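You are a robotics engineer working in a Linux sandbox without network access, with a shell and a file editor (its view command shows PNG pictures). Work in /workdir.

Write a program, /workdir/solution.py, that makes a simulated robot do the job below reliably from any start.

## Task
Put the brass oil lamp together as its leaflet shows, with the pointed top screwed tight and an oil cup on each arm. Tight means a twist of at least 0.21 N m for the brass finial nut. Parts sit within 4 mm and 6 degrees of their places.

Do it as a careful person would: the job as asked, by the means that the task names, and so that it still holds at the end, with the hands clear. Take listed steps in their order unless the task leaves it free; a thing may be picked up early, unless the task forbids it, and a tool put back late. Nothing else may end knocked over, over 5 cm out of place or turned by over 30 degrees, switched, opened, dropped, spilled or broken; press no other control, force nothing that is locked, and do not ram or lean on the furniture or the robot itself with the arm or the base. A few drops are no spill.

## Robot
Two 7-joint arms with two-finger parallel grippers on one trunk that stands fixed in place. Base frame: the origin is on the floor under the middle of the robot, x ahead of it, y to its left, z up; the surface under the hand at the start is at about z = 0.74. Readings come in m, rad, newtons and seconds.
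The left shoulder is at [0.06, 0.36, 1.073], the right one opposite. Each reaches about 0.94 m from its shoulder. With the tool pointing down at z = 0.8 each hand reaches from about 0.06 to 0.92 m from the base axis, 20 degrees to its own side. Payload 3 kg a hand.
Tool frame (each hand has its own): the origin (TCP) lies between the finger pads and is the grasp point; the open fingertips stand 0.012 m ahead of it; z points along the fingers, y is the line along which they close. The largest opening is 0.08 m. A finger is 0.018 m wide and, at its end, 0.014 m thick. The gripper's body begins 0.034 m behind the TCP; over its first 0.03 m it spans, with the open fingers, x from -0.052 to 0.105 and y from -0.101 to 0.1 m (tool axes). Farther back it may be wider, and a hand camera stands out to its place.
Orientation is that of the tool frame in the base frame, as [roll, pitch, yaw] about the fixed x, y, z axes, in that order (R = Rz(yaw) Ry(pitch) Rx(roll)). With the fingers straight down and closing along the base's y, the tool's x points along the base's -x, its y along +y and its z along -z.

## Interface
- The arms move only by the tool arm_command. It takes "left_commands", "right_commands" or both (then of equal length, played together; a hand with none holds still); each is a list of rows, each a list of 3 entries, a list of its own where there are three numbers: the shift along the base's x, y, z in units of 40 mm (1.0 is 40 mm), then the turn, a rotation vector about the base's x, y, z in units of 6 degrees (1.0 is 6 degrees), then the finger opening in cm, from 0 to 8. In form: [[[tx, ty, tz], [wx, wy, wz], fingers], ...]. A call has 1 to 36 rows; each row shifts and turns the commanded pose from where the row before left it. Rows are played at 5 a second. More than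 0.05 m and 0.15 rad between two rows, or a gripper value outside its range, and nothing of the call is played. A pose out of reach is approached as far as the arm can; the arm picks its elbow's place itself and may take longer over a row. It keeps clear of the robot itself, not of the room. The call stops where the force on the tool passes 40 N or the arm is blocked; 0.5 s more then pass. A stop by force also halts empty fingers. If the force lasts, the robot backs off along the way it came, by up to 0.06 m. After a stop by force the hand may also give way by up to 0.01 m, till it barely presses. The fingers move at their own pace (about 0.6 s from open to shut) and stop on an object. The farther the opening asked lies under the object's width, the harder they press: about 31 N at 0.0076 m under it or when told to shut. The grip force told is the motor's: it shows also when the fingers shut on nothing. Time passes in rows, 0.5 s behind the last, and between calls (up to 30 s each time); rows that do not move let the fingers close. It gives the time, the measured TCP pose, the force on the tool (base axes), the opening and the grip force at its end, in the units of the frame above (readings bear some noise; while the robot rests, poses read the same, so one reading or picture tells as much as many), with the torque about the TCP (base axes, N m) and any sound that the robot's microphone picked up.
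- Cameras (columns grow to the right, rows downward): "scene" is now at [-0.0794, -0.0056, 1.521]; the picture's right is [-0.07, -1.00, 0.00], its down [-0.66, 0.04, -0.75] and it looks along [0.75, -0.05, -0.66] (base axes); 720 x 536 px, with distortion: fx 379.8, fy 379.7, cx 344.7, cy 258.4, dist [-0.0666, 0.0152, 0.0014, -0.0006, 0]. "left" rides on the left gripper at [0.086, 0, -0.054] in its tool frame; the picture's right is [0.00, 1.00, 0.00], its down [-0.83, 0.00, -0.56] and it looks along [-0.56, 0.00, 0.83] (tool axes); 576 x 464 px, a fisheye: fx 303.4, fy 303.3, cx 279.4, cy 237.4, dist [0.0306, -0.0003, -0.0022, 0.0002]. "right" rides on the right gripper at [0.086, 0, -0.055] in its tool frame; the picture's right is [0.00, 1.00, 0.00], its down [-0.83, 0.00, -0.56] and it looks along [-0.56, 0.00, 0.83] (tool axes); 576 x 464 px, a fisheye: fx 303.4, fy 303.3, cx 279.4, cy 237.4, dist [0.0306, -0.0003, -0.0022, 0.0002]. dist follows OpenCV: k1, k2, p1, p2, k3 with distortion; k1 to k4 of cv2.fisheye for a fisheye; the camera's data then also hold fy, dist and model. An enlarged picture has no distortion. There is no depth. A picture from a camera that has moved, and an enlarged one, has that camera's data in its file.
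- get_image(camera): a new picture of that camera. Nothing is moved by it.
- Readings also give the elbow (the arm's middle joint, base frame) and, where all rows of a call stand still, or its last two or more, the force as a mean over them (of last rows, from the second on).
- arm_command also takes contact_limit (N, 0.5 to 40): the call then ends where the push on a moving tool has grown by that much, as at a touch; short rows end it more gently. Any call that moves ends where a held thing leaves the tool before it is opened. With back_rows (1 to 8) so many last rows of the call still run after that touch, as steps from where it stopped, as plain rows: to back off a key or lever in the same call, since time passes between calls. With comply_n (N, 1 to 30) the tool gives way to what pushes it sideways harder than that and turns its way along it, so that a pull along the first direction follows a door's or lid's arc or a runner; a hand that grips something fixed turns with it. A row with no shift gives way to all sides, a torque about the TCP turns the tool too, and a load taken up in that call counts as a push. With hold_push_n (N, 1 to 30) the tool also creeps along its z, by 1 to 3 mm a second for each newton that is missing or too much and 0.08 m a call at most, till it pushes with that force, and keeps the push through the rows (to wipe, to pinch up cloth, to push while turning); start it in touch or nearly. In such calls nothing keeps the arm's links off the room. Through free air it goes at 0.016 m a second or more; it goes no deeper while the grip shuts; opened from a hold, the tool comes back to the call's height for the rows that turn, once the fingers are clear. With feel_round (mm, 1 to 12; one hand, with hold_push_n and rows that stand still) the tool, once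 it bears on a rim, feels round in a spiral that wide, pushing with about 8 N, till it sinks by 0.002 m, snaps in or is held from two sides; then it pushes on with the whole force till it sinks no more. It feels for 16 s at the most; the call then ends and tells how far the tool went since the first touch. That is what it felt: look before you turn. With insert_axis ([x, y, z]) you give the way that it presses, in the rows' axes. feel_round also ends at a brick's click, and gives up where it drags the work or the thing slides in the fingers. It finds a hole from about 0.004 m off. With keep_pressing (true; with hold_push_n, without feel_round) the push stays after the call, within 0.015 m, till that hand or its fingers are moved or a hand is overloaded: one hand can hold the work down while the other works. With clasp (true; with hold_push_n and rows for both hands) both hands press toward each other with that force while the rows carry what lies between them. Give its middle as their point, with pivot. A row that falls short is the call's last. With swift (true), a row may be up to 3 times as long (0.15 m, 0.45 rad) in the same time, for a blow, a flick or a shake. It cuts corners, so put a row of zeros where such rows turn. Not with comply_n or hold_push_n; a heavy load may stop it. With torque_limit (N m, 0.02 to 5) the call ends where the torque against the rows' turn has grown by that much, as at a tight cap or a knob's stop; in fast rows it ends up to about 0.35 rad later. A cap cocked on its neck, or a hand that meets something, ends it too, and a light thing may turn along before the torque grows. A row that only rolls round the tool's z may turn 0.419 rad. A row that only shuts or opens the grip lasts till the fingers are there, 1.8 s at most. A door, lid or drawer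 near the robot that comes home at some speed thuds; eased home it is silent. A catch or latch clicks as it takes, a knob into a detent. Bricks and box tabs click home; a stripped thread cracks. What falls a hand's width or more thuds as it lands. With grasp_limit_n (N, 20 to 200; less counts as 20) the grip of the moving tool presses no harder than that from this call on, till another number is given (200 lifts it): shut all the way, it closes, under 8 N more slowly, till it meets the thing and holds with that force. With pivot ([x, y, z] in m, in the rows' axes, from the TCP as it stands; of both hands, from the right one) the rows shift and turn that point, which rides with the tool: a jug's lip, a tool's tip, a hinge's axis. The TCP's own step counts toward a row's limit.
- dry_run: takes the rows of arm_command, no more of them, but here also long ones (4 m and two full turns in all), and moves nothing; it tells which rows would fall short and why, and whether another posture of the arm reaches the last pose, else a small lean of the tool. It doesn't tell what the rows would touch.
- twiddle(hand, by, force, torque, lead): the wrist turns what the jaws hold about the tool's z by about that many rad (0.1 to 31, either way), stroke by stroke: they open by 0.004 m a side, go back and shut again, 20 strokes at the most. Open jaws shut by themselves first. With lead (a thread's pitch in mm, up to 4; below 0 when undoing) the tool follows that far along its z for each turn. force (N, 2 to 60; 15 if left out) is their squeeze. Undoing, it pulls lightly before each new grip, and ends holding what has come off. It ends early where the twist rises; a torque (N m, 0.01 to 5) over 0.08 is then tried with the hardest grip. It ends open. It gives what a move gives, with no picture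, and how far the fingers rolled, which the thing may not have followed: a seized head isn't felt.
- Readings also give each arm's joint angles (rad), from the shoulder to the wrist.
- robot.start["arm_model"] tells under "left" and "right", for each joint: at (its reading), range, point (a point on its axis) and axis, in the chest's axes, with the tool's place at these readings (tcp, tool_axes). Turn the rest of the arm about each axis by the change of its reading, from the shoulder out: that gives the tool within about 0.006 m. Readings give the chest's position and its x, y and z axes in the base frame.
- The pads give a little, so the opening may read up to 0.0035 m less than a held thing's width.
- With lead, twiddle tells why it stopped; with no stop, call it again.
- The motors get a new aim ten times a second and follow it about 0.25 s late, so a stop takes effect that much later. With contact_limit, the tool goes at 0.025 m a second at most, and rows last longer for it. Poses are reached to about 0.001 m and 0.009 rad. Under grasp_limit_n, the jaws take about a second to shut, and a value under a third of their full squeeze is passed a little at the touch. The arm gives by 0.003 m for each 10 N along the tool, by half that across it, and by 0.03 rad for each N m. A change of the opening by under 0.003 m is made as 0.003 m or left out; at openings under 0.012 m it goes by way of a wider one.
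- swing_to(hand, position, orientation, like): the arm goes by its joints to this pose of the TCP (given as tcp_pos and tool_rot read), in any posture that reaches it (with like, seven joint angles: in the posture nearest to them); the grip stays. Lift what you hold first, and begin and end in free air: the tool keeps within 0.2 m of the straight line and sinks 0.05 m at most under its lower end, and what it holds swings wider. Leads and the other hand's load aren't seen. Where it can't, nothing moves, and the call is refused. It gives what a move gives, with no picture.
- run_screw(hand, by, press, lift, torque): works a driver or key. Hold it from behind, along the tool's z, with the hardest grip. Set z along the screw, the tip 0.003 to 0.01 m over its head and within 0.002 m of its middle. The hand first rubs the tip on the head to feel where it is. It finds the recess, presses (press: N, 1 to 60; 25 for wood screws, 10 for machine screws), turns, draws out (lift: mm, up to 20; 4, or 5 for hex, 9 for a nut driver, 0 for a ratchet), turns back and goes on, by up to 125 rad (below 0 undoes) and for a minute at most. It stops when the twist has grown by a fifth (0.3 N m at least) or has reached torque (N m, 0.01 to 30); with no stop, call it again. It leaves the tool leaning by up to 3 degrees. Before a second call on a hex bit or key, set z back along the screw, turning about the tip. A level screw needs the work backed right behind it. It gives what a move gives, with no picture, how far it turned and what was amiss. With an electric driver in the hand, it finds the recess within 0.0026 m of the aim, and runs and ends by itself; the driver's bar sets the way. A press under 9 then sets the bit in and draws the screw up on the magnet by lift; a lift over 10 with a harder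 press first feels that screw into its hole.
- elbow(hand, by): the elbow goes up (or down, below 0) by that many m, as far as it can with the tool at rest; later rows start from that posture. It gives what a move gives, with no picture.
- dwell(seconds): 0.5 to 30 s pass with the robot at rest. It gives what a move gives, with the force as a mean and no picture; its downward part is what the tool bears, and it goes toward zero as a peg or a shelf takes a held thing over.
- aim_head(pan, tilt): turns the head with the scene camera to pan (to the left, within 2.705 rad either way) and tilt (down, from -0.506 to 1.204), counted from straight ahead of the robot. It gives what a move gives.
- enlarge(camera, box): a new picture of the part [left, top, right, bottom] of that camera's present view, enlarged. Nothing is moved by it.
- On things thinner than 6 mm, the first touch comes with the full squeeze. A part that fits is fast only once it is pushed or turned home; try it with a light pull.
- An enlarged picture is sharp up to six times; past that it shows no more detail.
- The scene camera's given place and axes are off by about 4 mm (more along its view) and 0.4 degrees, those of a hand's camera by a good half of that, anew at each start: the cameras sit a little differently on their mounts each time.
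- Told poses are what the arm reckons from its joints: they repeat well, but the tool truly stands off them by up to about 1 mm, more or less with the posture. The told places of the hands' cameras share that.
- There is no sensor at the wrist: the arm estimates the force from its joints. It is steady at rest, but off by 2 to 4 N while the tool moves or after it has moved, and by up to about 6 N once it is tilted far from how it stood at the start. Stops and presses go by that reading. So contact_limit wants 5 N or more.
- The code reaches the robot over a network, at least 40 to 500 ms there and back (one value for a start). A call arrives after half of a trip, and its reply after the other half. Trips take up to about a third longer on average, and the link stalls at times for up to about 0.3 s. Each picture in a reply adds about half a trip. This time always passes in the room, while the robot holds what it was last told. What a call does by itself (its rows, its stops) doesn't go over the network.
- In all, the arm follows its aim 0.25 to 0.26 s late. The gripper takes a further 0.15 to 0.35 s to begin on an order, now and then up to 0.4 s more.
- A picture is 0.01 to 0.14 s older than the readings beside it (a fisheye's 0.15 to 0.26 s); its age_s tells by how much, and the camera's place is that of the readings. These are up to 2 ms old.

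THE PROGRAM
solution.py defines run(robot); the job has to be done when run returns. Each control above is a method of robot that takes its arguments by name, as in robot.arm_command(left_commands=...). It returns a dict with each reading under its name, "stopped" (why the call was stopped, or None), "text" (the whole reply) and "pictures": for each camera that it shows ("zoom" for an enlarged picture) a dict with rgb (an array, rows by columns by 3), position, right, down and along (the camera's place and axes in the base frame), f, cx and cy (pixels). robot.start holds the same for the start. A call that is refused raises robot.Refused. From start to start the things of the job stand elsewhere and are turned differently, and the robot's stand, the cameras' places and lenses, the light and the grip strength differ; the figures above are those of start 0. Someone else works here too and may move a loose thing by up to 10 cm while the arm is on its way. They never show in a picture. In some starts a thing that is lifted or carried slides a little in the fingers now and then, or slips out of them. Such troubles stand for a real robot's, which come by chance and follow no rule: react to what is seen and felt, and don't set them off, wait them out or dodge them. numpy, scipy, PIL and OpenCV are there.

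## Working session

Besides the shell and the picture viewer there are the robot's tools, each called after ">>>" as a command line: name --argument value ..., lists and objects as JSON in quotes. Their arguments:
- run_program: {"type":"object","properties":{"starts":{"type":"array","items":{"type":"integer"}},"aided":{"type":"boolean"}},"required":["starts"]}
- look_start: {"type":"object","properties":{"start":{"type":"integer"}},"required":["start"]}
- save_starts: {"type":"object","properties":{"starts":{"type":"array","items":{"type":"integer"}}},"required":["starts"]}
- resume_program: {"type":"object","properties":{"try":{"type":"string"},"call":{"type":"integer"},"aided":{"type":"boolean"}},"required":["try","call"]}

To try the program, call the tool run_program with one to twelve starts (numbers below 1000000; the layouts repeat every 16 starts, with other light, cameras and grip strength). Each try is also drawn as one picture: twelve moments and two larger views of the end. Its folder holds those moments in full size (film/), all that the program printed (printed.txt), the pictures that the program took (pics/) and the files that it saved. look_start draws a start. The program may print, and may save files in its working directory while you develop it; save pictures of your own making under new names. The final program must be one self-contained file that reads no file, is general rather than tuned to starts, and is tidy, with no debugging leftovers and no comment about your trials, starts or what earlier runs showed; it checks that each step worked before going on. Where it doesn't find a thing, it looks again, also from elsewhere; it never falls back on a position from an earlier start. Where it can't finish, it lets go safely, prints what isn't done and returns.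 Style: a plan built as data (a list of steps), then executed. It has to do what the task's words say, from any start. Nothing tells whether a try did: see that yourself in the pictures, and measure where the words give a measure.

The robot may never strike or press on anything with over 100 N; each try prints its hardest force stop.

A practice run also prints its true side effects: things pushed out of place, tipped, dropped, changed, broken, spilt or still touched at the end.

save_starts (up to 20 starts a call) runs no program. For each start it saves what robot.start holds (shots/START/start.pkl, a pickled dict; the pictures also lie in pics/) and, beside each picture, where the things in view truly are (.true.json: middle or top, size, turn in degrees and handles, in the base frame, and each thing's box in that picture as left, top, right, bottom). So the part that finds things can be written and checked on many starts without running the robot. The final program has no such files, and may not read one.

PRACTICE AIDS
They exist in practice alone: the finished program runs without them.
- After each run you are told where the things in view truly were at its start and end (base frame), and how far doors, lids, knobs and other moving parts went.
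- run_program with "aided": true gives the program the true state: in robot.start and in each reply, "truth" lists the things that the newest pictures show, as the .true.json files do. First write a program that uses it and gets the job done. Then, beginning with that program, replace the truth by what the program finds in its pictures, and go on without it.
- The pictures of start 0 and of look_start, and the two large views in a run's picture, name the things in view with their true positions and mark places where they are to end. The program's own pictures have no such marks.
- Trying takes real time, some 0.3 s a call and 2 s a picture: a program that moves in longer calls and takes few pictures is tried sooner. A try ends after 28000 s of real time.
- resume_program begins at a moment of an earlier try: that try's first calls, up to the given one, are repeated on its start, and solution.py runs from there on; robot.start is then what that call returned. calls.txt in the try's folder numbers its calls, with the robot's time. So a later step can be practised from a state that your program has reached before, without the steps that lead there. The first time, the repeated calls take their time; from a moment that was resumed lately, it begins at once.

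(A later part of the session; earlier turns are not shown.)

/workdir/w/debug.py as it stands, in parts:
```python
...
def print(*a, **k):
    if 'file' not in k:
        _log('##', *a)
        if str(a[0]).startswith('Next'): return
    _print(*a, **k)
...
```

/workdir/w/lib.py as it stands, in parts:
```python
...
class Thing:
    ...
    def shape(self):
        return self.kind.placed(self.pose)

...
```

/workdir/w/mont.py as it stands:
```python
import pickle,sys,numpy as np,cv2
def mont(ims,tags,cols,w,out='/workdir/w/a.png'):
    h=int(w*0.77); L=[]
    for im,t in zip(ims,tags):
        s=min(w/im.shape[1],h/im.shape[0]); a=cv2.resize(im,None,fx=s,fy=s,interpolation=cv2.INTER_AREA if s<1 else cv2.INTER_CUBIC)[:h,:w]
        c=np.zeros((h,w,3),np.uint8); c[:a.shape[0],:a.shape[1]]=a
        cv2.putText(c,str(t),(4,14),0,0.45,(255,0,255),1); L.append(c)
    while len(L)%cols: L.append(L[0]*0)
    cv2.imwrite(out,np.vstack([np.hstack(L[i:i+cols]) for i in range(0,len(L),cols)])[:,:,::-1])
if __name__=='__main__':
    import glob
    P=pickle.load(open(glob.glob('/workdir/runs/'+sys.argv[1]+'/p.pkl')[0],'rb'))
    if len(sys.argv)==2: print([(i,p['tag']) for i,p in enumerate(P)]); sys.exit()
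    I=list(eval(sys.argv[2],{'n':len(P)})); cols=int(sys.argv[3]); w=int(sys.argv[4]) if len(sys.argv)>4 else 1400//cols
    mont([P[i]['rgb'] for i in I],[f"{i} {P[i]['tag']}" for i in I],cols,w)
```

>>> run_program --starts '[5029,5030,5031,5032,5033,5034,5035,5036,5037,5038,5039,5058]'

```text
start 5029: the program ran to its end; ended at 891 s after 326 calls; force stops 0; side effects: none; picture: runs/047_start5029/film.png
truly, at the start (base frame, m): brass lamp foot middle [0.75, -0.057, 0.859], turned -69.0 degrees; brass bell collar middle [0.79, 0.375, 0.753], turned -15.0 degrees; brass drip dish middle [0.838, 0.216, 0.753], turned 93.0 degrees; brass vase stem middle [0.606, 0.027, 0.765], turned 65.0 degrees; copper ball bead middle [0.687, 0.288, 0.753], turned -52.0 degrees; five-armed brass bracket middle [0.755, -0.263, 0.752], turned 27.0 degrees; copper reel stem middle [0.586, 0.295, 0.756], turned -34.0 degrees; brass oil cup middle [0.73, 0.118, 0.755], turned 148.0 degrees; brass oil cup middle [0.555, -0.215, 0.755], turned 167.0 degrees; brass oil cup middle [0.542, -0.043, 0.755], turned 141.0 degrees; brass oil cup middle [0.778, -0.461, 0.755], turned 167.0 degrees; brass oil cup middle [0.657, -0.481, 0.755], turned 36.0 degrees; brass finial nut middle [0.562, 0.226, 0.752], turned -147.0 degrees; drilled cup rail middle [0.62, -0.181, 0.747], turned -90.0 degrees
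truly, at the end (base frame, m): brass lamp foot middle [0.748, -0.111, 0.859], turned -71.0 degrees; brass bell collar middle [0.748, -0.111, 0.795], turned -62.0 degrees; brass drip dish middle [0.748, -0.111, 0.821], turned 38.0 degrees; brass vase stem middle [0.748, -0.112, 0.859], turned 49.0 degrees; copper ball bead middle [0.748, -0.111, 0.897], turned 19.0 degrees; five-armed brass bracket middle [0.745, -0.106, 0.922], turned 35.0 degrees; copper reel stem middle [0.748, -0.111, 0.95], turned -59.0 degrees; brass oil cup middle [0.785, -0.061, 0.926], turned -30.0 degrees; brass oil cup middle [0.747, -0.173, 0.926], turned -118.0 degrees; brass oil cup middle [0.713, -0.061, 0.926], turned 110.0 degrees; brass oil cup middle [0.807, -0.131, 0.926], turned 166.0 degrees; brass oil cup middle [0.689, -0.13, 0.926], turned 66.0 degrees; brass finial nut middle [0.748, -0.111, 0.992], turned 123.0 degrees
Next: find the lamp's foot.
Next: put the bell collar on the rod.
Next: put the drip dish on the rod.
Next: put the vase stem on the rod.
Next: put the ball bead on the rod.
Next: draw the lamp within easy reach.
Next: put the bracket on the rod.
Next: put the reel stem on the rod.
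Next: put the finial on the rod.
Next: screw the finial tight.
Next: put oil cup 1 on its arm.
Next: put oil cup 2 on its arm.
Next: put oil cup 3 on its arm.
Next: put oil cup 4 on its arm.
Next: put oil cup 5 on its arm.
Next: stand back and check the lamp.
The lamp is assembled.

start 5030: the program ran to its end; ended at 960 s after 337 calls; force stops 0; side effects: none; picture: runs/047_start5030/film.png
truly, at the start (base frame, m): brass lamp foot middle [0.749, -0.07, 0.859], turned 169.0 degrees; brass bell collar middle [0.55, -0.128, 0.753], turned 158.0 degrees; brass drip dish middle [0.754, 0.113, 0.753], turned 107.0 degrees; brass vase stem middle [0.617, 0.006, 0.765], turned -17.0 degrees; copper ball bead middle [0.756, 0.239, 0.753], turned -73.0 degrees; five-armed brass bracket middle [0.812, -0.283, 0.752], turned -117.0 degrees; copper reel stem middle [0.692, 0.246, 0.756], turned 5.0 degrees; brass oil cup middle [0.577, 0.119, 0.755], turned -31.0 degrees; brass oil cup middle [0.66, -0.486, 0.755], turned 92.0 degrees; brass oil cup middle [0.85, -0.454, 0.755], turned -52.0 degrees; brass oil cup middle [0.55, -0.343, 0.755], turned 73.0 degrees; brass oil cup middle [0.548, -0.22, 0.755], turned 126.0 degrees; brass finial nut middle [0.858, 0.239, 0.752], turned 78.0 degrees; drilled cup rail middle [0.62, -0.281, 0.747], turned -90.0 degrees
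truly, at the end (base frame, m): brass lamp foot middle [0.677, -0.029, 0.859], turned 169.0 degrees; brass bell collar middle [0.676, -0.03, 0.795], turned 143.0 degrees; brass drip dish middle [0.678, -0.03, 0.821], turned 98.0 degrees; brass vase stem middle [0.676, -0.029, 0.859], turned -37.0 degrees; copper ball bead middle [0.676, -0.029, 0.897], turned -112.0 degrees; five-armed brass bracket middle [0.682, -0.03, 0.922], turned -95.0 degrees; copper reel stem middle [0.676, -0.03, 0.95], turned -39.0 degrees; brass oil cup middle [0.63, 0.012, 0.926], turned -61.0 degrees; brass oil cup middle [0.69, -0.09, 0.926], turned 122.0 degrees; brass oil cup middle [0.623, -0.061, 0.926], turned -21.0 degrees; brass oil cup middle [0.738, -0.035, 0.926], turned 83.0 degrees; brass oil cup middle [0.701, 0.027, 0.926], turned -39.0 degrees; brass finial nut middle [0.677, -0.029, 0.992], turned -28.0 degrees
Next: find the lamp's foot.
Next: put the bell collar on the rod.
Next: put the drip dish on the rod.
Next: put the vase stem on the rod.
Next: put the ball bead on the rod.
Next: draw the lamp within easy reach.
Next: put the bracket on the rod.
Next: put the reel stem on the rod.
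Next: put the finial on the rod.
Next: screw the finial tight.
Next: put oil cup 1 on its arm.
Next: put oil cup 2 on its arm.
Next: put oil cup 3 on its arm.
Next: put oil cup 4 on its arm.
Next: put oil cup 5 on its arm.
Next: stand back and check the lamp.
The lamp is assembled.

start 5031: the program ran to its end; ended at 978 s after 360 calls; force stops 0; side effects: none; picture: runs/047_start5031/film.png
truly, at the start (base frame, m): brass lamp foot middle [0.753, 0.053, 0.859], turned -160.0 degrees; brass bell collar middle [0.798, 0.426, 0.753], turned 60.0 degrees; brass drip dish middle [0.701, 0.23, 0.753], turned -100.0 degrees; brass vase stem middle [0.586, 0.304, 0.765], turned -73.0 degrees; copper ball bead middle [0.587, 0.11, 0.753], turned 86.0 degrees; five-armed brass bracket middle [0.817, -0.154, 0.752], turned -91.0 degrees; copper reel stem middle [0.707, 0.38, 0.756], turned 132.0 degrees; brass oil cup middle [0.557, -0.031, 0.755], turned -179.0 degrees; brass oil cup middle [0.551, -0.197, 0.755], turned 24.0 degrees; brass oil cup middle [0.642, -0.404, 0.755], turned -172.0 degrees; brass oil cup middle [0.623, -0.202, 0.758], turned 180.0 degrees; brass oil cup middle [0.792, -0.331, 0.755], turned 168.0 degrees; brass finial nut middle [0.943, 0.28, 0.752], turned 78.0 degrees; drilled cup rail middle [0.623, -0.13, 0.747], turned -90.0 degrees
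truly, at the end (base frame, m): brass lamp foot middle [0.691, 0.107, 0.859], turned -160.0 degrees; brass drip dish middle [0.691, 0.106, 0.821], turned -157.0 degrees; brass vase stem middle [0.69, 0.107, 0.859], turned -68.0 degrees; copper ball bead middle [0.69, 0.107, 0.897], turned 105.0 degrees; five-armed brass bracket middle [0.698, 0.108, 0.922], turned -81.0 degrees; copper reel stem middle [0.691, 0.107, 0.95], turned 87.0 degrees; brass oil cup middle [0.719, 0.052, 0.926], turned 151.0 degrees; brass oil cup middle [0.752, 0.117, 0.926], turned 9.0 degrees; brass oil cup middle [0.637, 0.136, 0.926], turned -66.0 degrees; brass oil cup middle [0.701, 0.168, 0.926], turned 149.0 degrees; brass oil cup middle [0.647, 0.063, 0.926], turned -162.0 degrees; brass finial nut middle [0.691, 0.107, 0.992], turned 125.0 degrees
Next: find the lamp's foot.
Next: put the bell collar on the rod.
Next: put the drip dish on the rod.
Next: put the vase stem on the rod.
Next: put the ball bead on the rod.
Next: draw the lamp within easy reach.
Next: put the bracket on the rod.
Next: put the reel stem on the rod.
Next: put the finial on the rod.
Next: screw the finial tight.
Next: put oil cup 1 on its arm.
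Next: put oil cup 2 on its arm.
Next: put oil cup 3 on its arm.
Next: put oil cup 4 on its arm.
Next: put oil cup 5 on its arm.
Next: stand back and check the lamp.
The lamp is assembled.

start 5032: the program ran to its end; ended at 980 s after 347 calls; force stops 0; side effects: none; picture: runs/047_start5032/film.png
truly, at the start (base frame, m): brass lamp foot middle [0.78, -0.029, 0.859], turned 96.0 degrees; brass bell collar middle [0.714, 0.295, 0.753], turned -7.0 degrees; brass drip dish middle [0.904, 0.14, 0.753], turned -168.0 degrees; brass vase stem middle [0.735, 0.194, 0.765], turned 124.0 degrees; copper ball bead middle [0.565, 0.163, 0.753], turned 61.0 degrees; five-armed brass bracket middle [0.754, -0.235, 0.752], turned 36.0 degrees; copper reel stem middle [0.539, -0.002, 0.756], turned -17.0 degrees; brass oil cup middle [0.78, -0.381, 0.755], turned -86.0 degrees; brass oil cup middle [0.633, 0.047, 0.755], turned -113.0 degrees; brass oil cup middle [0.558, -0.425, 0.755], turned 95.0 degrees; brass oil cup middle [0.582, -0.501, 0.755], turned 31.0 degrees; brass oil cup middle [0.688, -0.48, 0.755], turned 99.0 degrees; brass finial nut middle [0.763, 0.108, 0.752], turned -109.0 degrees; drilled cup rail middle [0.62, -0.281, 0.747], turned -90.0 degrees
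truly, at the end (base frame, m): brass lamp foot middle [0.707, -0.058, 0.859], turned 90.0 degrees; brass bell collar middle [0.707, -0.058, 0.795], turned -44.0 degrees; brass drip dish middle [0.707, -0.058, 0.821], turned 137.0 degrees; brass vase stem middle [0.706, -0.058, 0.859], turned 97.0 degrees; copper ball bead middle [0.707, -0.057, 0.897], turned 21.0 degrees; five-armed brass bracket middle [0.701, -0.06, 0.922], turned 112.0 degrees; copper reel stem middle [0.707, -0.058, 0.95], turned -7.0 degrees; brass oil cup middle [0.649, -0.082, 0.926], turned 37.0 degrees; brass oil cup middle [0.667, -0.01, 0.926], turned -128.0 degrees; brass oil cup middle [0.74, -0.005, 0.926], turned 109.0 degrees; brass oil cup middle [0.767, -0.073, 0.926], turned 75.0 degrees; brass oil cup middle [0.712, -0.119, 0.926], turned 85.0 degrees; brass finial nut middle [0.707, -0.058, 0.992], turned 84.0 degrees
Next: find the lamp's foot.
Next: put the bell collar on the rod.
Next: put the drip dish on the rod.
Next: put the vase stem on the rod.
Next: put the ball bead on the rod.
Next: draw the lamp within easy reach.
Next: put the bracket on the rod.
Next: put the reel stem on the rod.
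Next: put the finial on the rod.
Next: screw the finial tight.
Next: put oil cup 1 on its arm.
Setback: the fingers did not get hold of the oil cup.
Next: put oil cup 1 on its arm.
Next: put oil cup 2 on its arm.
Next: put oil cup 3 on its arm.
Next: put oil cup 4 on its arm.
Next: put oil cup 5 on its arm.
Next: stand back and check the lamp.
The lamp is assembled.

start 5033: the program ran to its end; ended at 953 s after 351 calls; force stops 0; side effects: none; picture: runs/047_start5033/film.png
truly, at the start (base frame, m): brass lamp foot middle [0.748, 0.014, 0.859], turned -1.0 degrees; brass bell collar middle [0.671, 0.266, 0.753], turned -14.0 degrees; brass drip dish middle [0.787, 0.208, 0.753], turned 168.0 degrees; brass vase stem middle [0.59, 0.161, 0.765], turned -1.0 degrees; copper ball bead middle [0.946, 0.388, 0.753], turned 162.0 degrees; five-armed brass bracket middle [0.747, -0.25, 0.752], turned -179.0 degrees; copper reel stem middle [0.684, 0.396, 0.756], turned -152.0 degrees; brass oil cup middle [0.559, -0.191, 0.755], turned -80.0 degrees; brass oil cup middle [0.574, 0.097, 0.755], turned -78.0 degrees; brass oil cup middle [0.551, -0.274, 0.755], turned 167.0 degrees; brass oil cup middle [0.776, -0.116, 0.755], turned 27.0 degrees; brass oil cup middle [0.697, -0.119, 0.755], turned 110.0 degrees; brass finial nut middle [0.741, 0.317, 0.752], turned 128.0 degrees; drilled cup rail middle [0.62, -0.131, 0.747], turned -90.0 degrees
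truly, at the end (base frame, m): brass lamp foot middle [0.703, 0.12, 0.859], turned -1.0 degrees; brass drip dish middle [0.704, 0.12, 0.821], turned 158.0 degrees; brass vase stem middle [0.703, 0.121, 0.859], turned 7.0 degrees; copper ball bead middle [0.704, 0.121, 0.897], turned 2.0 degrees; five-armed brass bracket middle [0.708, 0.116, 0.922], turned -143.0 degrees; copper reel stem middle [0.704, 0.121, 0.95], turned 175.0 degrees; brass oil cup middle [0.763, 0.141, 0.926], turned -80.0 degrees; brass oil cup middle [0.741, 0.071, 0.926], turned -36.0 degrees; brass oil cup middle [0.703, 0.183, 0.926], turned -127.0 degrees; brass oil cup middle [0.668, 0.07, 0.926], turned -56.0 degrees; brass oil cup middle [0.644, 0.139, 0.926], turned 111.0 degrees; brass finial nut middle [0.703, 0.12, 0.992], turned 139.0 degrees
Next: find the lamp's foot.
Next: put the bell collar on the rod.
Next: put the drip dish on the rod.
Next: put the vase stem on the rod.
Next: put the ball bead on the rod.
Next: draw the lamp within easy reach.
Next: put the bracket on the rod.
Next: put the reel stem on the rod.
Next: put the finial on the rod.
Next: screw the finial tight.
Next: put oil cup 1 on its arm.
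Next: put oil cup 2 on its arm.
Next: put oil cup 3 on its arm.
Next: put oil cup 4 on its arm.
Next: put oil cup 5 on its arm.
Next: stand back and check the lamp.
The lamp is assembled.

start 5034: the program ran to its end; ended at 985 s after 336 calls; force stops 0; side effects: none; picture: runs/047_start5034/film.png
truly, at the start (base frame, m): brass lamp foot middle [0.76, -0.093, 0.859], turned -177.0 degrees; brass bell collar middle [0.681, 0.274, 0.753], turned 115.0 degrees; brass drip dish middle [0.848, 0.087, 0.753], turned -94.0 degrees; brass vase stem middle [0.621, 0.055, 0.765], turned 138.0 degrees; copper ball bead middle [0.886, 0.21, 0.753], turned -52.0 degrees; five-armed brass bracket middle [0.854, -0.278, 0.752], turned 78.0 degrees; copper reel stem middle [0.743, 0.178, 0.756], turned 152.0 degrees; brass oil cup middle [0.549, -0.124, 0.755], turned -101.0 degrees; brass oil cup middle [0.543, -0.369, 0.755], turned 65.0 degrees; brass oil cup middle [0.584, -0.529, 0.755], turned 40.0 degrees; brass oil cup middle [0.731, -0.523, 0.755], turned -117.0 degrees; brass oil cup middle [0.692, -0.388, 0.755], turned 174.0 degrees; brass finial nut middle [0.631, 0.168, 0.752], turned -150.0 degrees; drilled cup rail middle [0.62, -0.281, 0.747], turned -90.0 degrees
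truly, at the end (base frame, m): brass lamp foot middle [0.672, -0.017, 0.859], turned -175.0 degrees; brass bell collar middle [0.672, -0.017, 0.795], turned 97.0 degrees; brass drip dish middle [0.672, -0.018, 0.821], turned -125.0 degrees; brass vase stem middle [0.672, -0.017, 0.859], turned 126.0 degrees; copper ball bead middle [0.672, -0.017, 0.897], turned -80.0 degrees; five-armed brass bracket middle [0.668, -0.012, 0.922], turned 40.0 degrees; copper reel stem middle [0.672, -0.017, 0.95], turned 137.0 degrees; brass oil cup middle [0.705, 0.035, 0.926], turned 2.0 degrees; brass oil cup middle [0.732, -0.032, 0.926], turned 66.0 degrees; brass oil cup middle [0.677, -0.079, 0.926], turned -21.0 degrees; brass oil cup middle [0.614, -0.041, 0.926], turned -56.0 degrees; brass oil cup middle [0.632, 0.03, 0.926], turned -96.0 degrees; brass finial nut middle [0.672, -0.017, 0.992], turned -38.0 degrees
Next: find the lamp's foot.
Next: put the bell collar on the rod.
Next: put the drip dish on the rod.
Next: put the vase stem on the rod.
Next: put the ball bead on the rod.
Next: draw the lamp within easy reach.
Next: put the bracket on the rod.
Next: put the reel stem on the rod.
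Next: put the finial on the rod.
Next: screw the finial tight.
Next: put oil cup 1 on its arm.
Next: put oil cup 2 on its arm.
Next: put oil cup 3 on its arm.
Next: put oil cup 4 on its arm.
Next: put oil cup 5 on its arm.
Next: stand back and check the lamp.
The lamp is assembled.

start 5035: the program ran to its end; ended at 967 s after 341 calls; force stops 0; side effects: none; picture: runs/047_start5035/film.png
truly, at the start (base frame, m): brass lamp foot middle [0.754, 0.063, 0.859], turned 173.0 degrees; brass bell collar middle [0.55, 0.095, 0.753], turned 93.0 degrees; brass drip dish middle [0.918, 0.229, 0.753], turned -106.0 degrees; brass vase stem middle [0.652, 0.179, 0.765], turned -144.0 degrees; copper ball bead middle [0.726, 0.217, 0.753], turned -56.0 degrees; five-armed brass bracket middle [0.739, -0.113, 0.752], turned 3.0 degrees; copper reel stem middle [0.664, 0.296, 0.756], turned -46.0 degrees; brass oil cup middle [0.623, 0.021, 0.758], turned -179.0 degrees; brass oil cup middle [0.638, 0.094, 0.755], turned 12.0 degrees; brass oil cup middle [0.55, 0.003, 0.755], turned -33.0 degrees; brass oil cup middle [0.754, -0.309, 0.755], turned 92.0 degrees; brass oil cup middle [0.543, -0.284, 0.755], turned -67.0 degrees; brass finial nut middle [0.741, 0.428, 0.752], turned -158.0 degrees; drilled cup rail middle [0.626, -0.123, 0.747], turned -89.0 degrees; oil lamp leaflet middle [0.994, -0.143, 0.873], turned -94.0 degrees
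truly, at the end (base frame, m): brass lamp foot middle [0.722, 0.175, 0.859], turned 175.0 degrees; brass drip dish middle [0.722, 0.175, 0.821], turned -133.0 degrees; brass vase stem middle [0.722, 0.175, 0.859], turned -128.0 degrees; copper ball bead middle [0.722, 0.175, 0.897], turned -46.0 degrees; five-armed brass bracket middle [0.721, 0.181, 0.922], turned 9.0 degrees; copper reel stem middle [0.722, 0.175, 0.95], turned -65.0 degrees; brass oil cup middle [0.712, 0.236, 0.926], turned -44.0 degrees; brass oil cup middle [0.767, 0.132, 0.926], turned -3.0 degrees; brass oil cup middle [0.777, 0.204, 0.926], turned -18.0 degrees; brass oil cup middle [0.694, 0.119, 0.926], turned 137.0 degrees; brass oil cup middle [0.66, 0.184, 0.926], turned -38.0 degrees; brass finial nut middle [0.722, 0.175, 0.992], turned 25.0 degrees
Next: find the lamp's foot.
Next: put the bell collar on the rod.
Next: put the drip dish on the rod.
Next: put the vase stem on the rod.
Next: put the ball bead on the rod.
Next: draw the lamp within easy reach.
Next: put the bracket on the rod.
Next: put the reel stem on the rod.
Next: put the finial on the rod.
Next: screw the finial tight.
Next: put oil cup 1 on its arm.
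Next: put oil cup 2 on its arm.
Next: put oil cup 3 on its arm.
Next: put oil cup 4 on its arm.
Next: put oil cup 5 on its arm.
Next: stand back and check the lamp.
The lamp is assembled.

start 5036: the program ran to its end; ended at 1110 s after 382 calls; force stops 0; side effects: none; picture: runs/047_start5036/film.png
truly, at the start (base frame, m): brass lamp foot middle [0.735, -0.005, 0.859], turned 179.0 degrees; brass bell collar middle [0.591, 0.066, 0.753], turned -140.0 degrees; brass drip dish middle [0.819, 0.167, 0.753], turned 89.0 degrees; brass vase stem middle [0.623, 0.162, 0.765], turned -149.0 degrees; copper ball bead middle [0.868, 0.274, 0.753], turned 55.0 degrees; five-armed brass bracket middle [0.757, -0.261, 0.752], turned -34.0 degrees; copper reel stem middle [0.729, 0.211, 0.756], turned 88.0 degrees; brass oil cup middle [0.712, 0.108, 0.755], turned 96.0 degrees; brass oil cup middle [0.542, -0.264, 0.755], turned 167.0 degrees; brass oil cup middle [0.553, -0.2, 0.755], turned -175.0 degrees; brass oil cup middle [0.616, -0.24, 0.758], turned 180.0 degrees; brass oil cup middle [0.846, -0.067, 0.755], turned -8.0 degrees; brass finial nut middle [0.551, 0.226, 0.752], turned -169.0 degrees; drilled cup rail middle [0.617, -0.168, 0.747], turned -90.0 degrees
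truly, at the end (base frame, m): brass lamp foot middle [0.739, -0.084, 0.859], turned -175.0 degrees; brass bell collar middle [0.739, -0.084, 0.795], turned -121.0 degrees; brass drip dish middle [0.739, -0.084, 0.821], turned 118.0 degrees; brass vase stem middle [0.739, -0.085, 0.859], turned -143.0 degrees; copper ball bead middle [0.739, -0.085, 0.897], turned 22.0 degrees; five-armed brass bracket middle [0.735, -0.079, 0.922], turned 34.0 degrees; copper reel stem middle [0.739, -0.085, 0.95], turned 82.0 degrees; brass oil cup middle [0.777, -0.035, 0.926], turned 41.0 degrees; brass oil cup middle [0.737, -0.147, 0.926], turned -118.0 degrees; brass oil cup middle [0.704, -0.033, 0.926], turned -115.0 degrees; brass oil cup middle [0.797, -0.105, 0.926], turned 24.0 degrees; brass oil cup middle [0.679, -0.102, 0.926], turned -108.0 degrees; brass finial nut middle [0.739, -0.084, 0.992], turned -55.0 degrees
Next: find the lamp's foot.
Next: put the bell collar on the rod.
Next: put the drip dish on the rod.
Next: put the vase stem on the rod.
Next: put the ball bead on the rod.
Setback: the ball bead slipped out of the fingers.
Next: put the ball bead on the rod.
Next: draw the lamp within easy reach.
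Next: put the bracket on the rod.
Next: put the reel stem on the rod.
Next: put the finial on the rod.
Next: screw the finial tight.
Next: put oil cup 1 on its arm.
Next: put oil cup 2 on its arm.
Setback: the oil cup slipped out of the fingers.
Next: put oil cup 2 on its arm.
Next: put oil cup 3 on its arm.
Next: put oil cup 4 on its arm.
Next: put oil cup 5 on its arm.
Next: stand back and check the lamp.
The lamp is assembled.

start 5037: the program ran to its end; ended at 903 s after 318 calls; force stops 0; side effects: none; picture: runs/047_start5037/film.png
truly, at the start (base frame, m): brass lamp foot middle [0.776, -0.076, 0.859], turned 92.0 degrees; brass bell collar middle [0.643, -0.018, 0.753], turned -49.0 degrees; brass drip dish middle [0.87, 0.144, 0.753], turned 110.0 degrees; brass vase stem middle [0.578, 0.204, 0.765], turned 60.0 degrees; copper ball bead middle [0.716, 0.165, 0.753], turned 142.0 degrees; five-armed brass bracket middle [0.758, -0.251, 0.752], turned -70.0 degrees; copper reel stem middle [0.867, 0.302, 0.756], turned 92.0 degrees; brass oil cup middle [0.591, 0.06, 0.755], turned -1.0 degrees; brass oil cup middle [0.567, -0.021, 0.755], turned -158.0 degrees; brass oil cup middle [0.62, -0.262, 0.758], turned 177.0 degrees; brass oil cup middle [0.537, -0.317, 0.755], turned -45.0 degrees; brass oil cup middle [0.74, -0.386, 0.755], turned 64.0 degrees; brass finial nut middle [0.691, 0.284, 0.752], turned 146.0 degrees; drilled cup rail middle [0.62, -0.262, 0.747], turned -93.0 degrees; oil lamp leaflet middle [1.038, -0.229, 0.873], turned -79.0 degrees
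truly, at the end (base frame, m): brass lamp foot middle [0.694, -0.017, 0.859], turned 93.0 degrees; brass bell collar middle [0.693, -0.018, 0.795], turned -66.0 degrees; brass drip dish middle [0.694, -0.018, 0.821], turned 89.0 degrees; brass vase stem middle [0.693, -0.017, 0.859], turned 52.0 degrees; copper ball bead middle [0.693, -0.017, 0.897], turned 119.0 degrees; five-armed brass bracket middle [0.7, -0.019, 0.922], turned -105.0 degrees; copper reel stem middle [0.694, -0.018, 0.95], turned 97.0 degrees; brass oil cup middle [0.655, 0.03, 0.926], turned -16.0 degrees; brass oil cup middle [0.697, -0.08, 0.926], turned -97.0 degrees; brass oil cup middle [0.753, -0.033, 0.926], turned 147.0 degrees; brass oil cup middle [0.728, 0.034, 0.926], turned 30.0 degrees; brass oil cup middle [0.636, -0.04, 0.926], turned 94.0 degrees; brass finial nut middle [0.694, -0.017, 0.992], turned 131.0 degrees
Next: find the lamp's foot.
Next: put the bell collar on the rod.
Next: put the drip dish on the rod.
Next: put the vase stem on the rod.
Next: put the ball bead on the rod.
Next: draw the lamp within easy reach.
Next: put the bracket on the rod.
Next: put the reel stem on the rod.
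Next: put the finial on the rod.
Next: screw the finial tight.
Next: put oil cup 1 on its arm.
Next: put oil cup 2 on its arm.
Next: put oil cup 3 on its arm.
Next: put oil cup 4 on its arm.
Next: put oil cup 5 on its arm.
Next: stand back and check the lamp.
The lamp is assembled.

start 5038: the program ran to its end; ended at 902 s after 325 calls; force stops 0; side effects: none; picture: runs/047_start5038/film.png
truly, at the start (base frame, m): brass lamp foot middle [0.781, -0.106, 0.859], turned 90.0 degrees; brass bell collar middle [0.674, 0.254, 0.753], turned 117.0 degrees; brass drip dish middle [0.655, 0.083, 0.753], turned 87.0 degrees; brass vase stem middle [0.786, 0.007, 0.765], turned -15.0 degrees; copper ball bead middle [0.843, 0.156, 0.753], turned 11.0 degrees; five-armed brass bracket middle [0.744, -0.308, 0.752], turned -95.0 degrees; copper reel stem middle [0.681, -0.158, 0.756], turned 78.0 degrees; brass oil cup middle [0.674, -0.085, 0.755], turned -6.0 degrees; brass oil cup middle [0.604, -0.095, 0.755], turned 74.0 degrees; brass oil cup middle [0.56, -0.281, 0.755], turned -5.0 degrees; brass oil cup middle [0.546, -0.431, 0.755], turned 53.0 degrees; brass oil cup middle [0.793, -0.434, 0.755], turned -160.0 degrees; brass finial nut middle [0.748, 0.237, 0.752], turned 137.0 degrees; drilled cup rail middle [0.62, -0.331, 0.747], turned -90.0 degrees; oil lamp leaflet middle [1.002, -0.212, 0.873], turned -87.0 degrees
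truly, at the end (base frame, m): brass lamp foot middle [0.729, 0.075, 0.859], turned 102.0 degrees; brass bell collar middle [0.729, 0.075, 0.795], turned 109.0 degrees; brass drip dish middle [0.73, 0.074, 0.821], turned 80.0 degrees; brass vase stem middle [0.73, 0.075, 0.859], turned -38.0 degrees; copper ball bead middle [0.73, 0.075, 0.897], turned -23.0 degrees; five-armed brass bracket middle [0.736, 0.077, 0.922], turned -74.0 degrees; copper reel stem middle [0.73, 0.075, 0.95], turned 100.0 degrees; brass oil cup middle [0.732, 0.137, 0.926], turned -172.0 degrees; brass oil cup middle [0.789, 0.092, 0.926], turned 134.0 degrees; brass oil cup middle [0.671, 0.096, 0.926], turned -33.0 degrees; brass oil cup middle [0.691, 0.026, 0.926], turned 82.0 degrees; brass oil cup middle [0.764, 0.023, 0.926], turned -72.0 degrees; brass finial nut middle [0.729, 0.075, 0.992], turned 125.0 degrees
Next: find the lamp's foot.
Next: put the bell collar on the rod.
Next: put the drip dish on the rod.
Next: put the vase stem on the rod.
Next: put the ball bead on the rod.
Next: draw the lamp within easy reach.
Next: put the bracket on the rod.
Next: put the reel stem on the rod.
Next: put the finial on the rod.
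Next: screw the finial tight.
Next: put oil cup 1 on its arm.
Next: put oil cup 2 on its arm.
Next: put oil cup 3 on its arm.
Next: put oil cup 4 on its arm.
Next: put oil cup 5 on its arm.
Next: stand back and check the lamp.
The lamp is assembled.

start 5039: the program ran to its end; ended at 967 s after 348 calls; force stops 0; side effects: none; picture: runs/047_start5039/film.png
truly, at the start (base frame, m): brass lamp foot middle [0.744, -0.074, 0.859], turned 84.0 degrees; brass bell collar middle [0.686, 0.071, 0.753], turned 90.0 degrees; brass drip dish middle [0.891, 0.126, 0.753], turned -160.0 degrees; brass vase stem middle [0.591, 0.143, 0.765], turned 0.0 degrees; copper ball bead middle [0.724, 0.251, 0.753], turned -122.0 degrees; five-armed brass bracket middle [0.762, -0.342, 0.752], turned -173.0 degrees; copper reel stem middle [0.811, 0.284, 0.756], turned 12.0 degrees; brass oil cup middle [0.723, -0.194, 0.755], turned -157.0 degrees; brass oil cup middle [0.861, -0.227, 0.755], turned 175.0 degrees; brass oil cup middle [0.632, -0.224, 0.758], turned 179.0 degrees; brass oil cup middle [0.554, -0.085, 0.755], turned 27.0 degrees; brass oil cup middle [0.617, -0.441, 0.755], turned 86.0 degrees; brass finial nut middle [0.766, 0.089, 0.752], turned 117.0 degrees; drilled cup rail middle [0.632, -0.224, 0.747], turned -91.0 degrees
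truly, at the end (base frame, m): brass lamp foot middle [0.747, -0.075, 0.859], turned 83.0 degrees; brass bell collar middle [0.747, -0.074, 0.795], turned 35.0 degrees; brass drip dish middle [0.747, -0.075, 0.821], turned 141.0 degrees; brass vase stem middle [0.747, -0.075, 0.859], turned -17.0 degrees; copper ball bead middle [0.747, -0.074, 0.897], turned -154.0 degrees; five-armed brass bracket middle [0.748, -0.081, 0.922], turned -174.0 degrees; copper reel stem middle [0.747, -0.074, 0.95], turned -25.0 degrees; brass oil cup middle [0.69, -0.1, 0.926], turned 104.0 degrees; brass oil cup middle [0.808, -0.088, 0.926], turned -110.0 degrees; brass oil cup middle [0.778, -0.02, 0.926], turned 180.0 degrees; brass oil cup middle [0.753, -0.136, 0.926], turned 88.0 degrees; brass oil cup middle [0.706, -0.028, 0.926], turned 116.0 degrees; brass finial nut middle [0.747, -0.075, 0.992], turned 12.0 degrees
Next: find the lamp's foot.
Next: put the bell collar on the rod.
Next: put the drip dish on the rod.
Next: put the vase stem on the rod.
Next: put the ball bead on the rod.
Next: draw the lamp within easy reach.
Next: put the bracket on the rod.
Next: put the reel stem on the rod.
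Next: put the finial on the rod.
Next: screw the finial tight.
Next: put oil cup 1 on its arm.
Next: put oil cup 2 on its arm.
Setback: the fingers did not get hold of the oil cup.
Next: put oil cup 2 on its arm.
Next: put oil cup 3 on its arm.
Next: put oil cup 4 on its arm.
Next: put oil cup 5 on its arm.
Next: stand back and check the lamp.
The lamp is assembled.

start 5058: the program ran to its end; ended at 1113 s after 363 calls; force stops 0; side effects: none; picture: runs/047_start5058/film.png
truly, at the start (base frame, m): brass lamp foot middle [0.792, -0.156, 0.859], turned 135.0 degrees; brass bell collar middle [0.413, 0.009, 0.753], turned 126.0 degrees; brass drip dish middle [0.747, 0.081, 0.753], turned 55.0 degrees; brass vase stem middle [0.502, -0.103, 0.765], turned 166.0 degrees; copper ball bead middle [0.628, -0.185, 0.753], turned -16.0 degrees; five-armed brass bracket middle [0.918, -0.284, 0.752], turned 64.0 degrees; copper reel stem middle [0.604, -0.086, 0.756], turned 130.0 degrees; brass oil cup middle [0.78, -0.426, 0.755], turned -119.0 degrees; brass oil cup middle [0.686, -0.365, 0.755], turned 15.0 degrees; brass oil cup middle [0.814, -0.361, 0.758], turned -135.0 degrees; brass oil cup middle [0.648, -0.298, 0.755], turned -70.0 degrees; brass oil cup middle [0.838, -0.481, 0.755], turned 16.0 degrees; brass finial nut middle [0.638, 0.232, 0.752], turned 135.0 degrees; drilled cup rail middle [0.814, -0.361, 0.747], turned -45.0 degrees
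truly, at the end (base frame, m): brass lamp foot middle [0.734, -0.082, 0.859], turned 135.0 degrees; brass bell collar middle [0.735, -0.082, 0.795], turned 113.0 degrees; brass drip dish middle [0.735, -0.082, 0.821], turned 68.0 degrees; brass vase stem middle [0.734, -0.082, 0.859], turned 167.0 degrees; copper ball bead middle [0.735, -0.082, 0.897], turned -36.0 degrees; five-armed brass bracket middle [0.73, -0.086, 0.922], turned 128.0 degrees; copper reel stem middle [0.735, -0.082, 0.95], turned 159.0 degrees; brass oil cup middle [0.683, -0.048, 0.926], turned -59.0 degrees; brass oil cup middle [0.756, -0.14, 0.926], turned -34.0 degrees; brass oil cup middle [0.685, -0.12, 0.926], turned -45.0 degrees; brass oil cup middle [0.752, -0.023, 0.926], turned -56.0 degrees; brass oil cup middle [0.797, -0.079, 0.926], turned -25.0 degrees; brass finial nut middle [0.734, -0.082, 0.992], turned 107.0 degrees
Next: find the lamp's foot.
Next: put the bell collar on the rod.
Next: put the drip dish on the rod.
Next: put the vase stem on the rod.
Next: put the ball bead on the rod.
Next: draw the lamp within easy reach.
Next: put the bracket on the rod.
Setback: the bracket slipped out of the fingers.
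Next: put the bracket on the rod.
Next: put the reel stem on the rod.
Next: put the finial on the rod.
Next: screw the finial tight.
Next: put oil cup 1 on its arm.
Next: put oil cup 2 on its arm.
Next: put oil cup 3 on its arm.
Next: put oil cup 4 on its arm.
Setback: the fingers did not get hold of the oil cup.
Next: put oil cup 4 on its arm.
Next: put oil cup 5 on its arm.
Next: stand back and check the lamp.
The lamp is assembled.
```

View /workdir/runs/047_start5035/film.png

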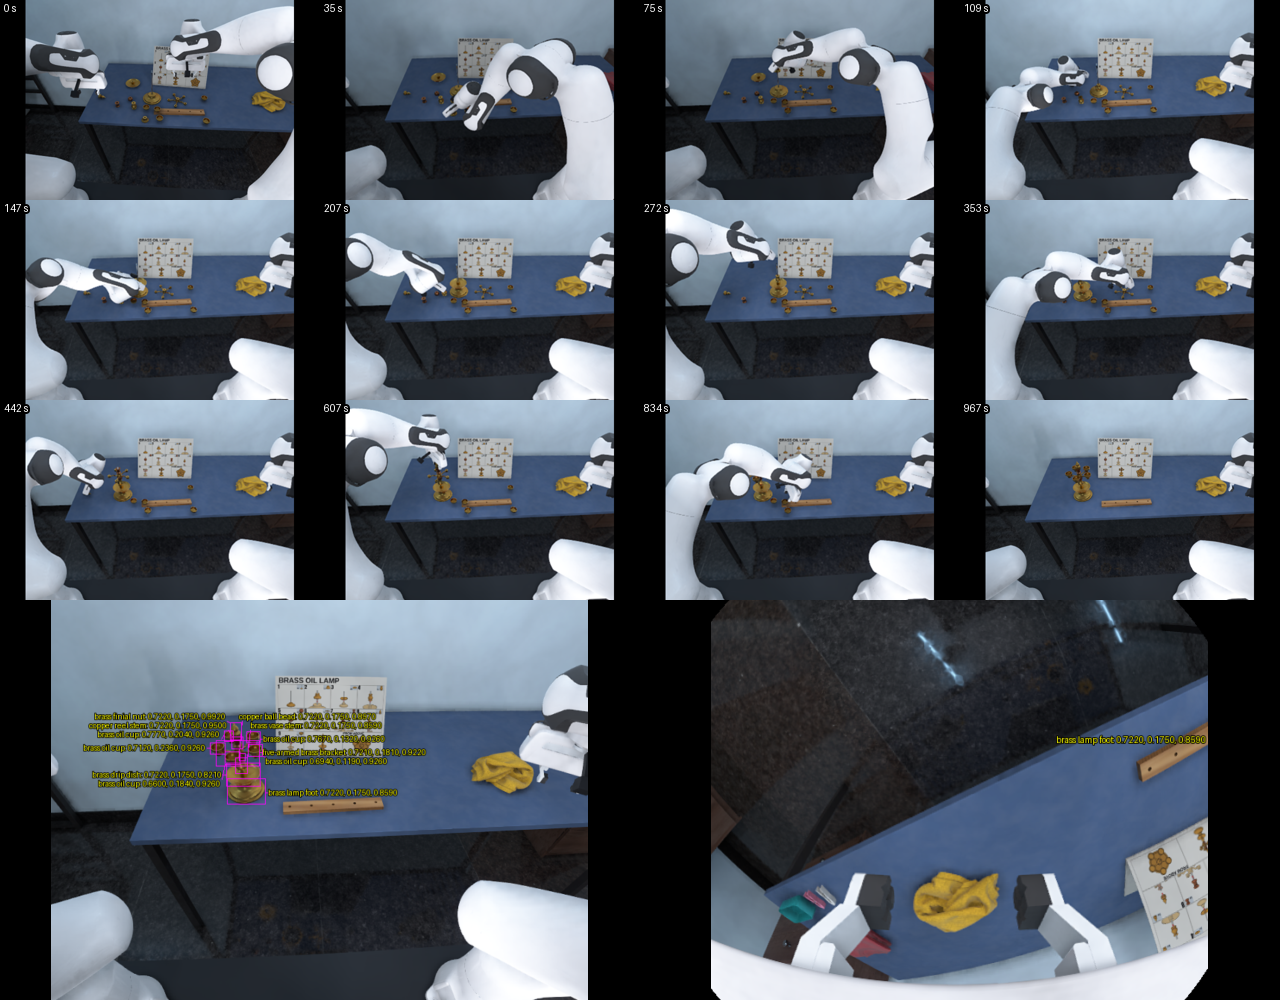

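```bash
cd /workdir; cp solution.py w/final_047.py; ls runs/047_start5035 runs/047_start5035/film; ls runs/047_start5035/pics | wc -l; ls runs/047_start5035/pics | tail -12; grep -n -i -A8 twiddle runs/047_start5035/calls.txt | cut -c1-260 | head -20; cat w/pm.py
```

```text
runs/047_start5035:
calls.txt
film
film.png
pics
printed.txt
solution.py

runs/047_start5035/film:
00_0s.png
01_35s.png
02_75s.png
03_109s.png
04_147s.png
05_207s.png
06_272s.png
07_353s.png
08_442s.png
09_607s.png
10_834s.png
11_967s.png
168
372_left.json
372_left.png
377_left.json
377_left.png
382_scene.json
382_scene.png
383_zoom.json
383_zoom.png
384_zoom.json
384_zoom.png
385_zoom.json
385_zoom.png
226:226 607.0 s twiddle
227:227 671.4 s twiddle
228:228 707.6 s twiddle
229-229 708.6 s arm_command
230-230 712.7 s arm_command
231-231 714.4 s arm_command
232-232 715.8 s arm_command
233-233 717.3 s arm_command
234-234 718.5 s arm_command
235-235 720.2 s arm_command
236-236 721.6 s arm_command
import sys,glob,json,cv2,numpy as np
sys.path.insert(0,'/workdir/w')
from mont import mont
run=sys.argv[1]; lo,hi=int(sys.argv[2]),int(sys.argv[3]); cols=int(sys.argv[4]); w=int(sys.argv[5]) if len(sys.argv)>5 else 1500//cols
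F=sorted([f for f in glob.glob(f'/workdir/runs/{run}/pics/*.png') if lo<=int(f.split('/')[-1].split('_')[0])<=hi],key=lambda f:int(f.split('/')[-1].split('_')[0]))
T=[]
for f in F:
    try: j=json.load(open(f[:-4]+'.json')); p=np.round(j['position'],3)
    except Exception as e: p=''
    T.append(f.split('/')[-1][:-4]+' '+str(p))
mont([cv2.imread(f)[:,:,::-1] for f in F],T,cols,w)
print(T)
```

```bash
cd /workdir/w && python3 - <<'E'
import glob,cv2,sys
from mont import mont
ims,T=[],[]
for r in sorted(glob.glob('/workdir/runs/047_*')):
    Z=sorted(glob.glob(r+'/pics/*_zoom.png'),key=lambda f:int(f.split('/')[-1].split('_')[0]))
    im=cv2.imread(Z[-3])[:,:,::-1]
    h,w=im.shape[:2]
    im=im[int(h*0.08):int(h*0.92),int(w*0.22):int(w*0.78)]
    ims.append(cv2.resize(im,(330,440))); T.append(r.split('start')[-1])
mont(ims,T,4,330)
E
```

```text
(no output)
```

View /workdir/w/a.png

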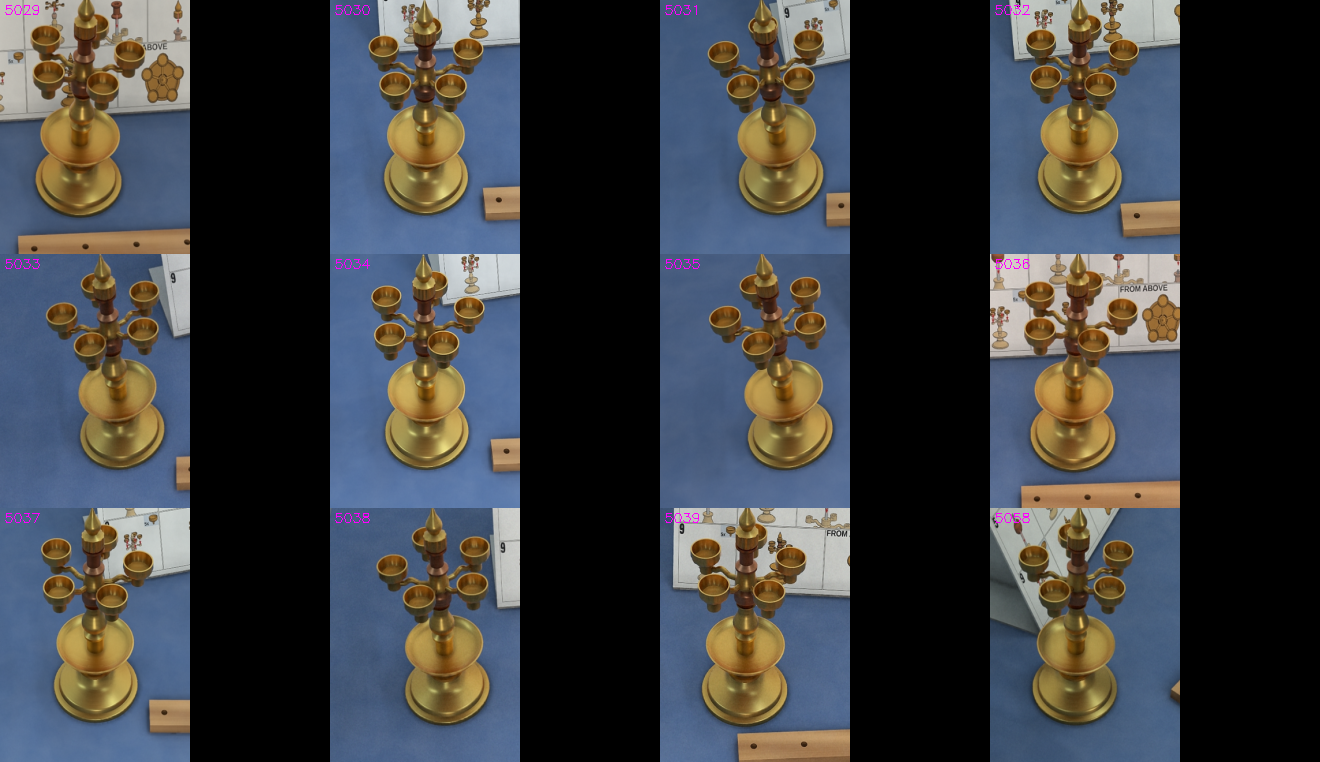

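```bash
cd /workdir/w && python3 - <<'E'
import glob,cv2,sys
from mont import mont
ims,T=[],[]
for s in (5032,5039,5058):
    r=f'/workdir/runs/047_start{s}'
    F=sorted(glob.glob(r+'/pics/*.png'),key=lambda f:int(f.split('/')[-1].split('_')[0]))
    S=[i for i,f in enumerate(F) if 'scene' in f]
    i=S[-2]
    print(s,[F[k].split('/')[-1] for k in S])
    for k in (i-1,i,i+3,i+4):
        ims.append(cv2.imread(F[k])[:,:,::-1]); T.append(f"{s} "+F[k].split('/')[-1])
mont(ims,T,4,420)
E
```

```text
5032 ['000_scene.png', '009_scene.png', '293_scene.png', '392_scene.png']
5039 ['000_scene.png', '010_scene.png', '282_scene.png', '392_scene.png']
5058 ['000_scene.png', '009_scene.png', '174_scene.png', '369_scene.png', '412_scene.png']
```

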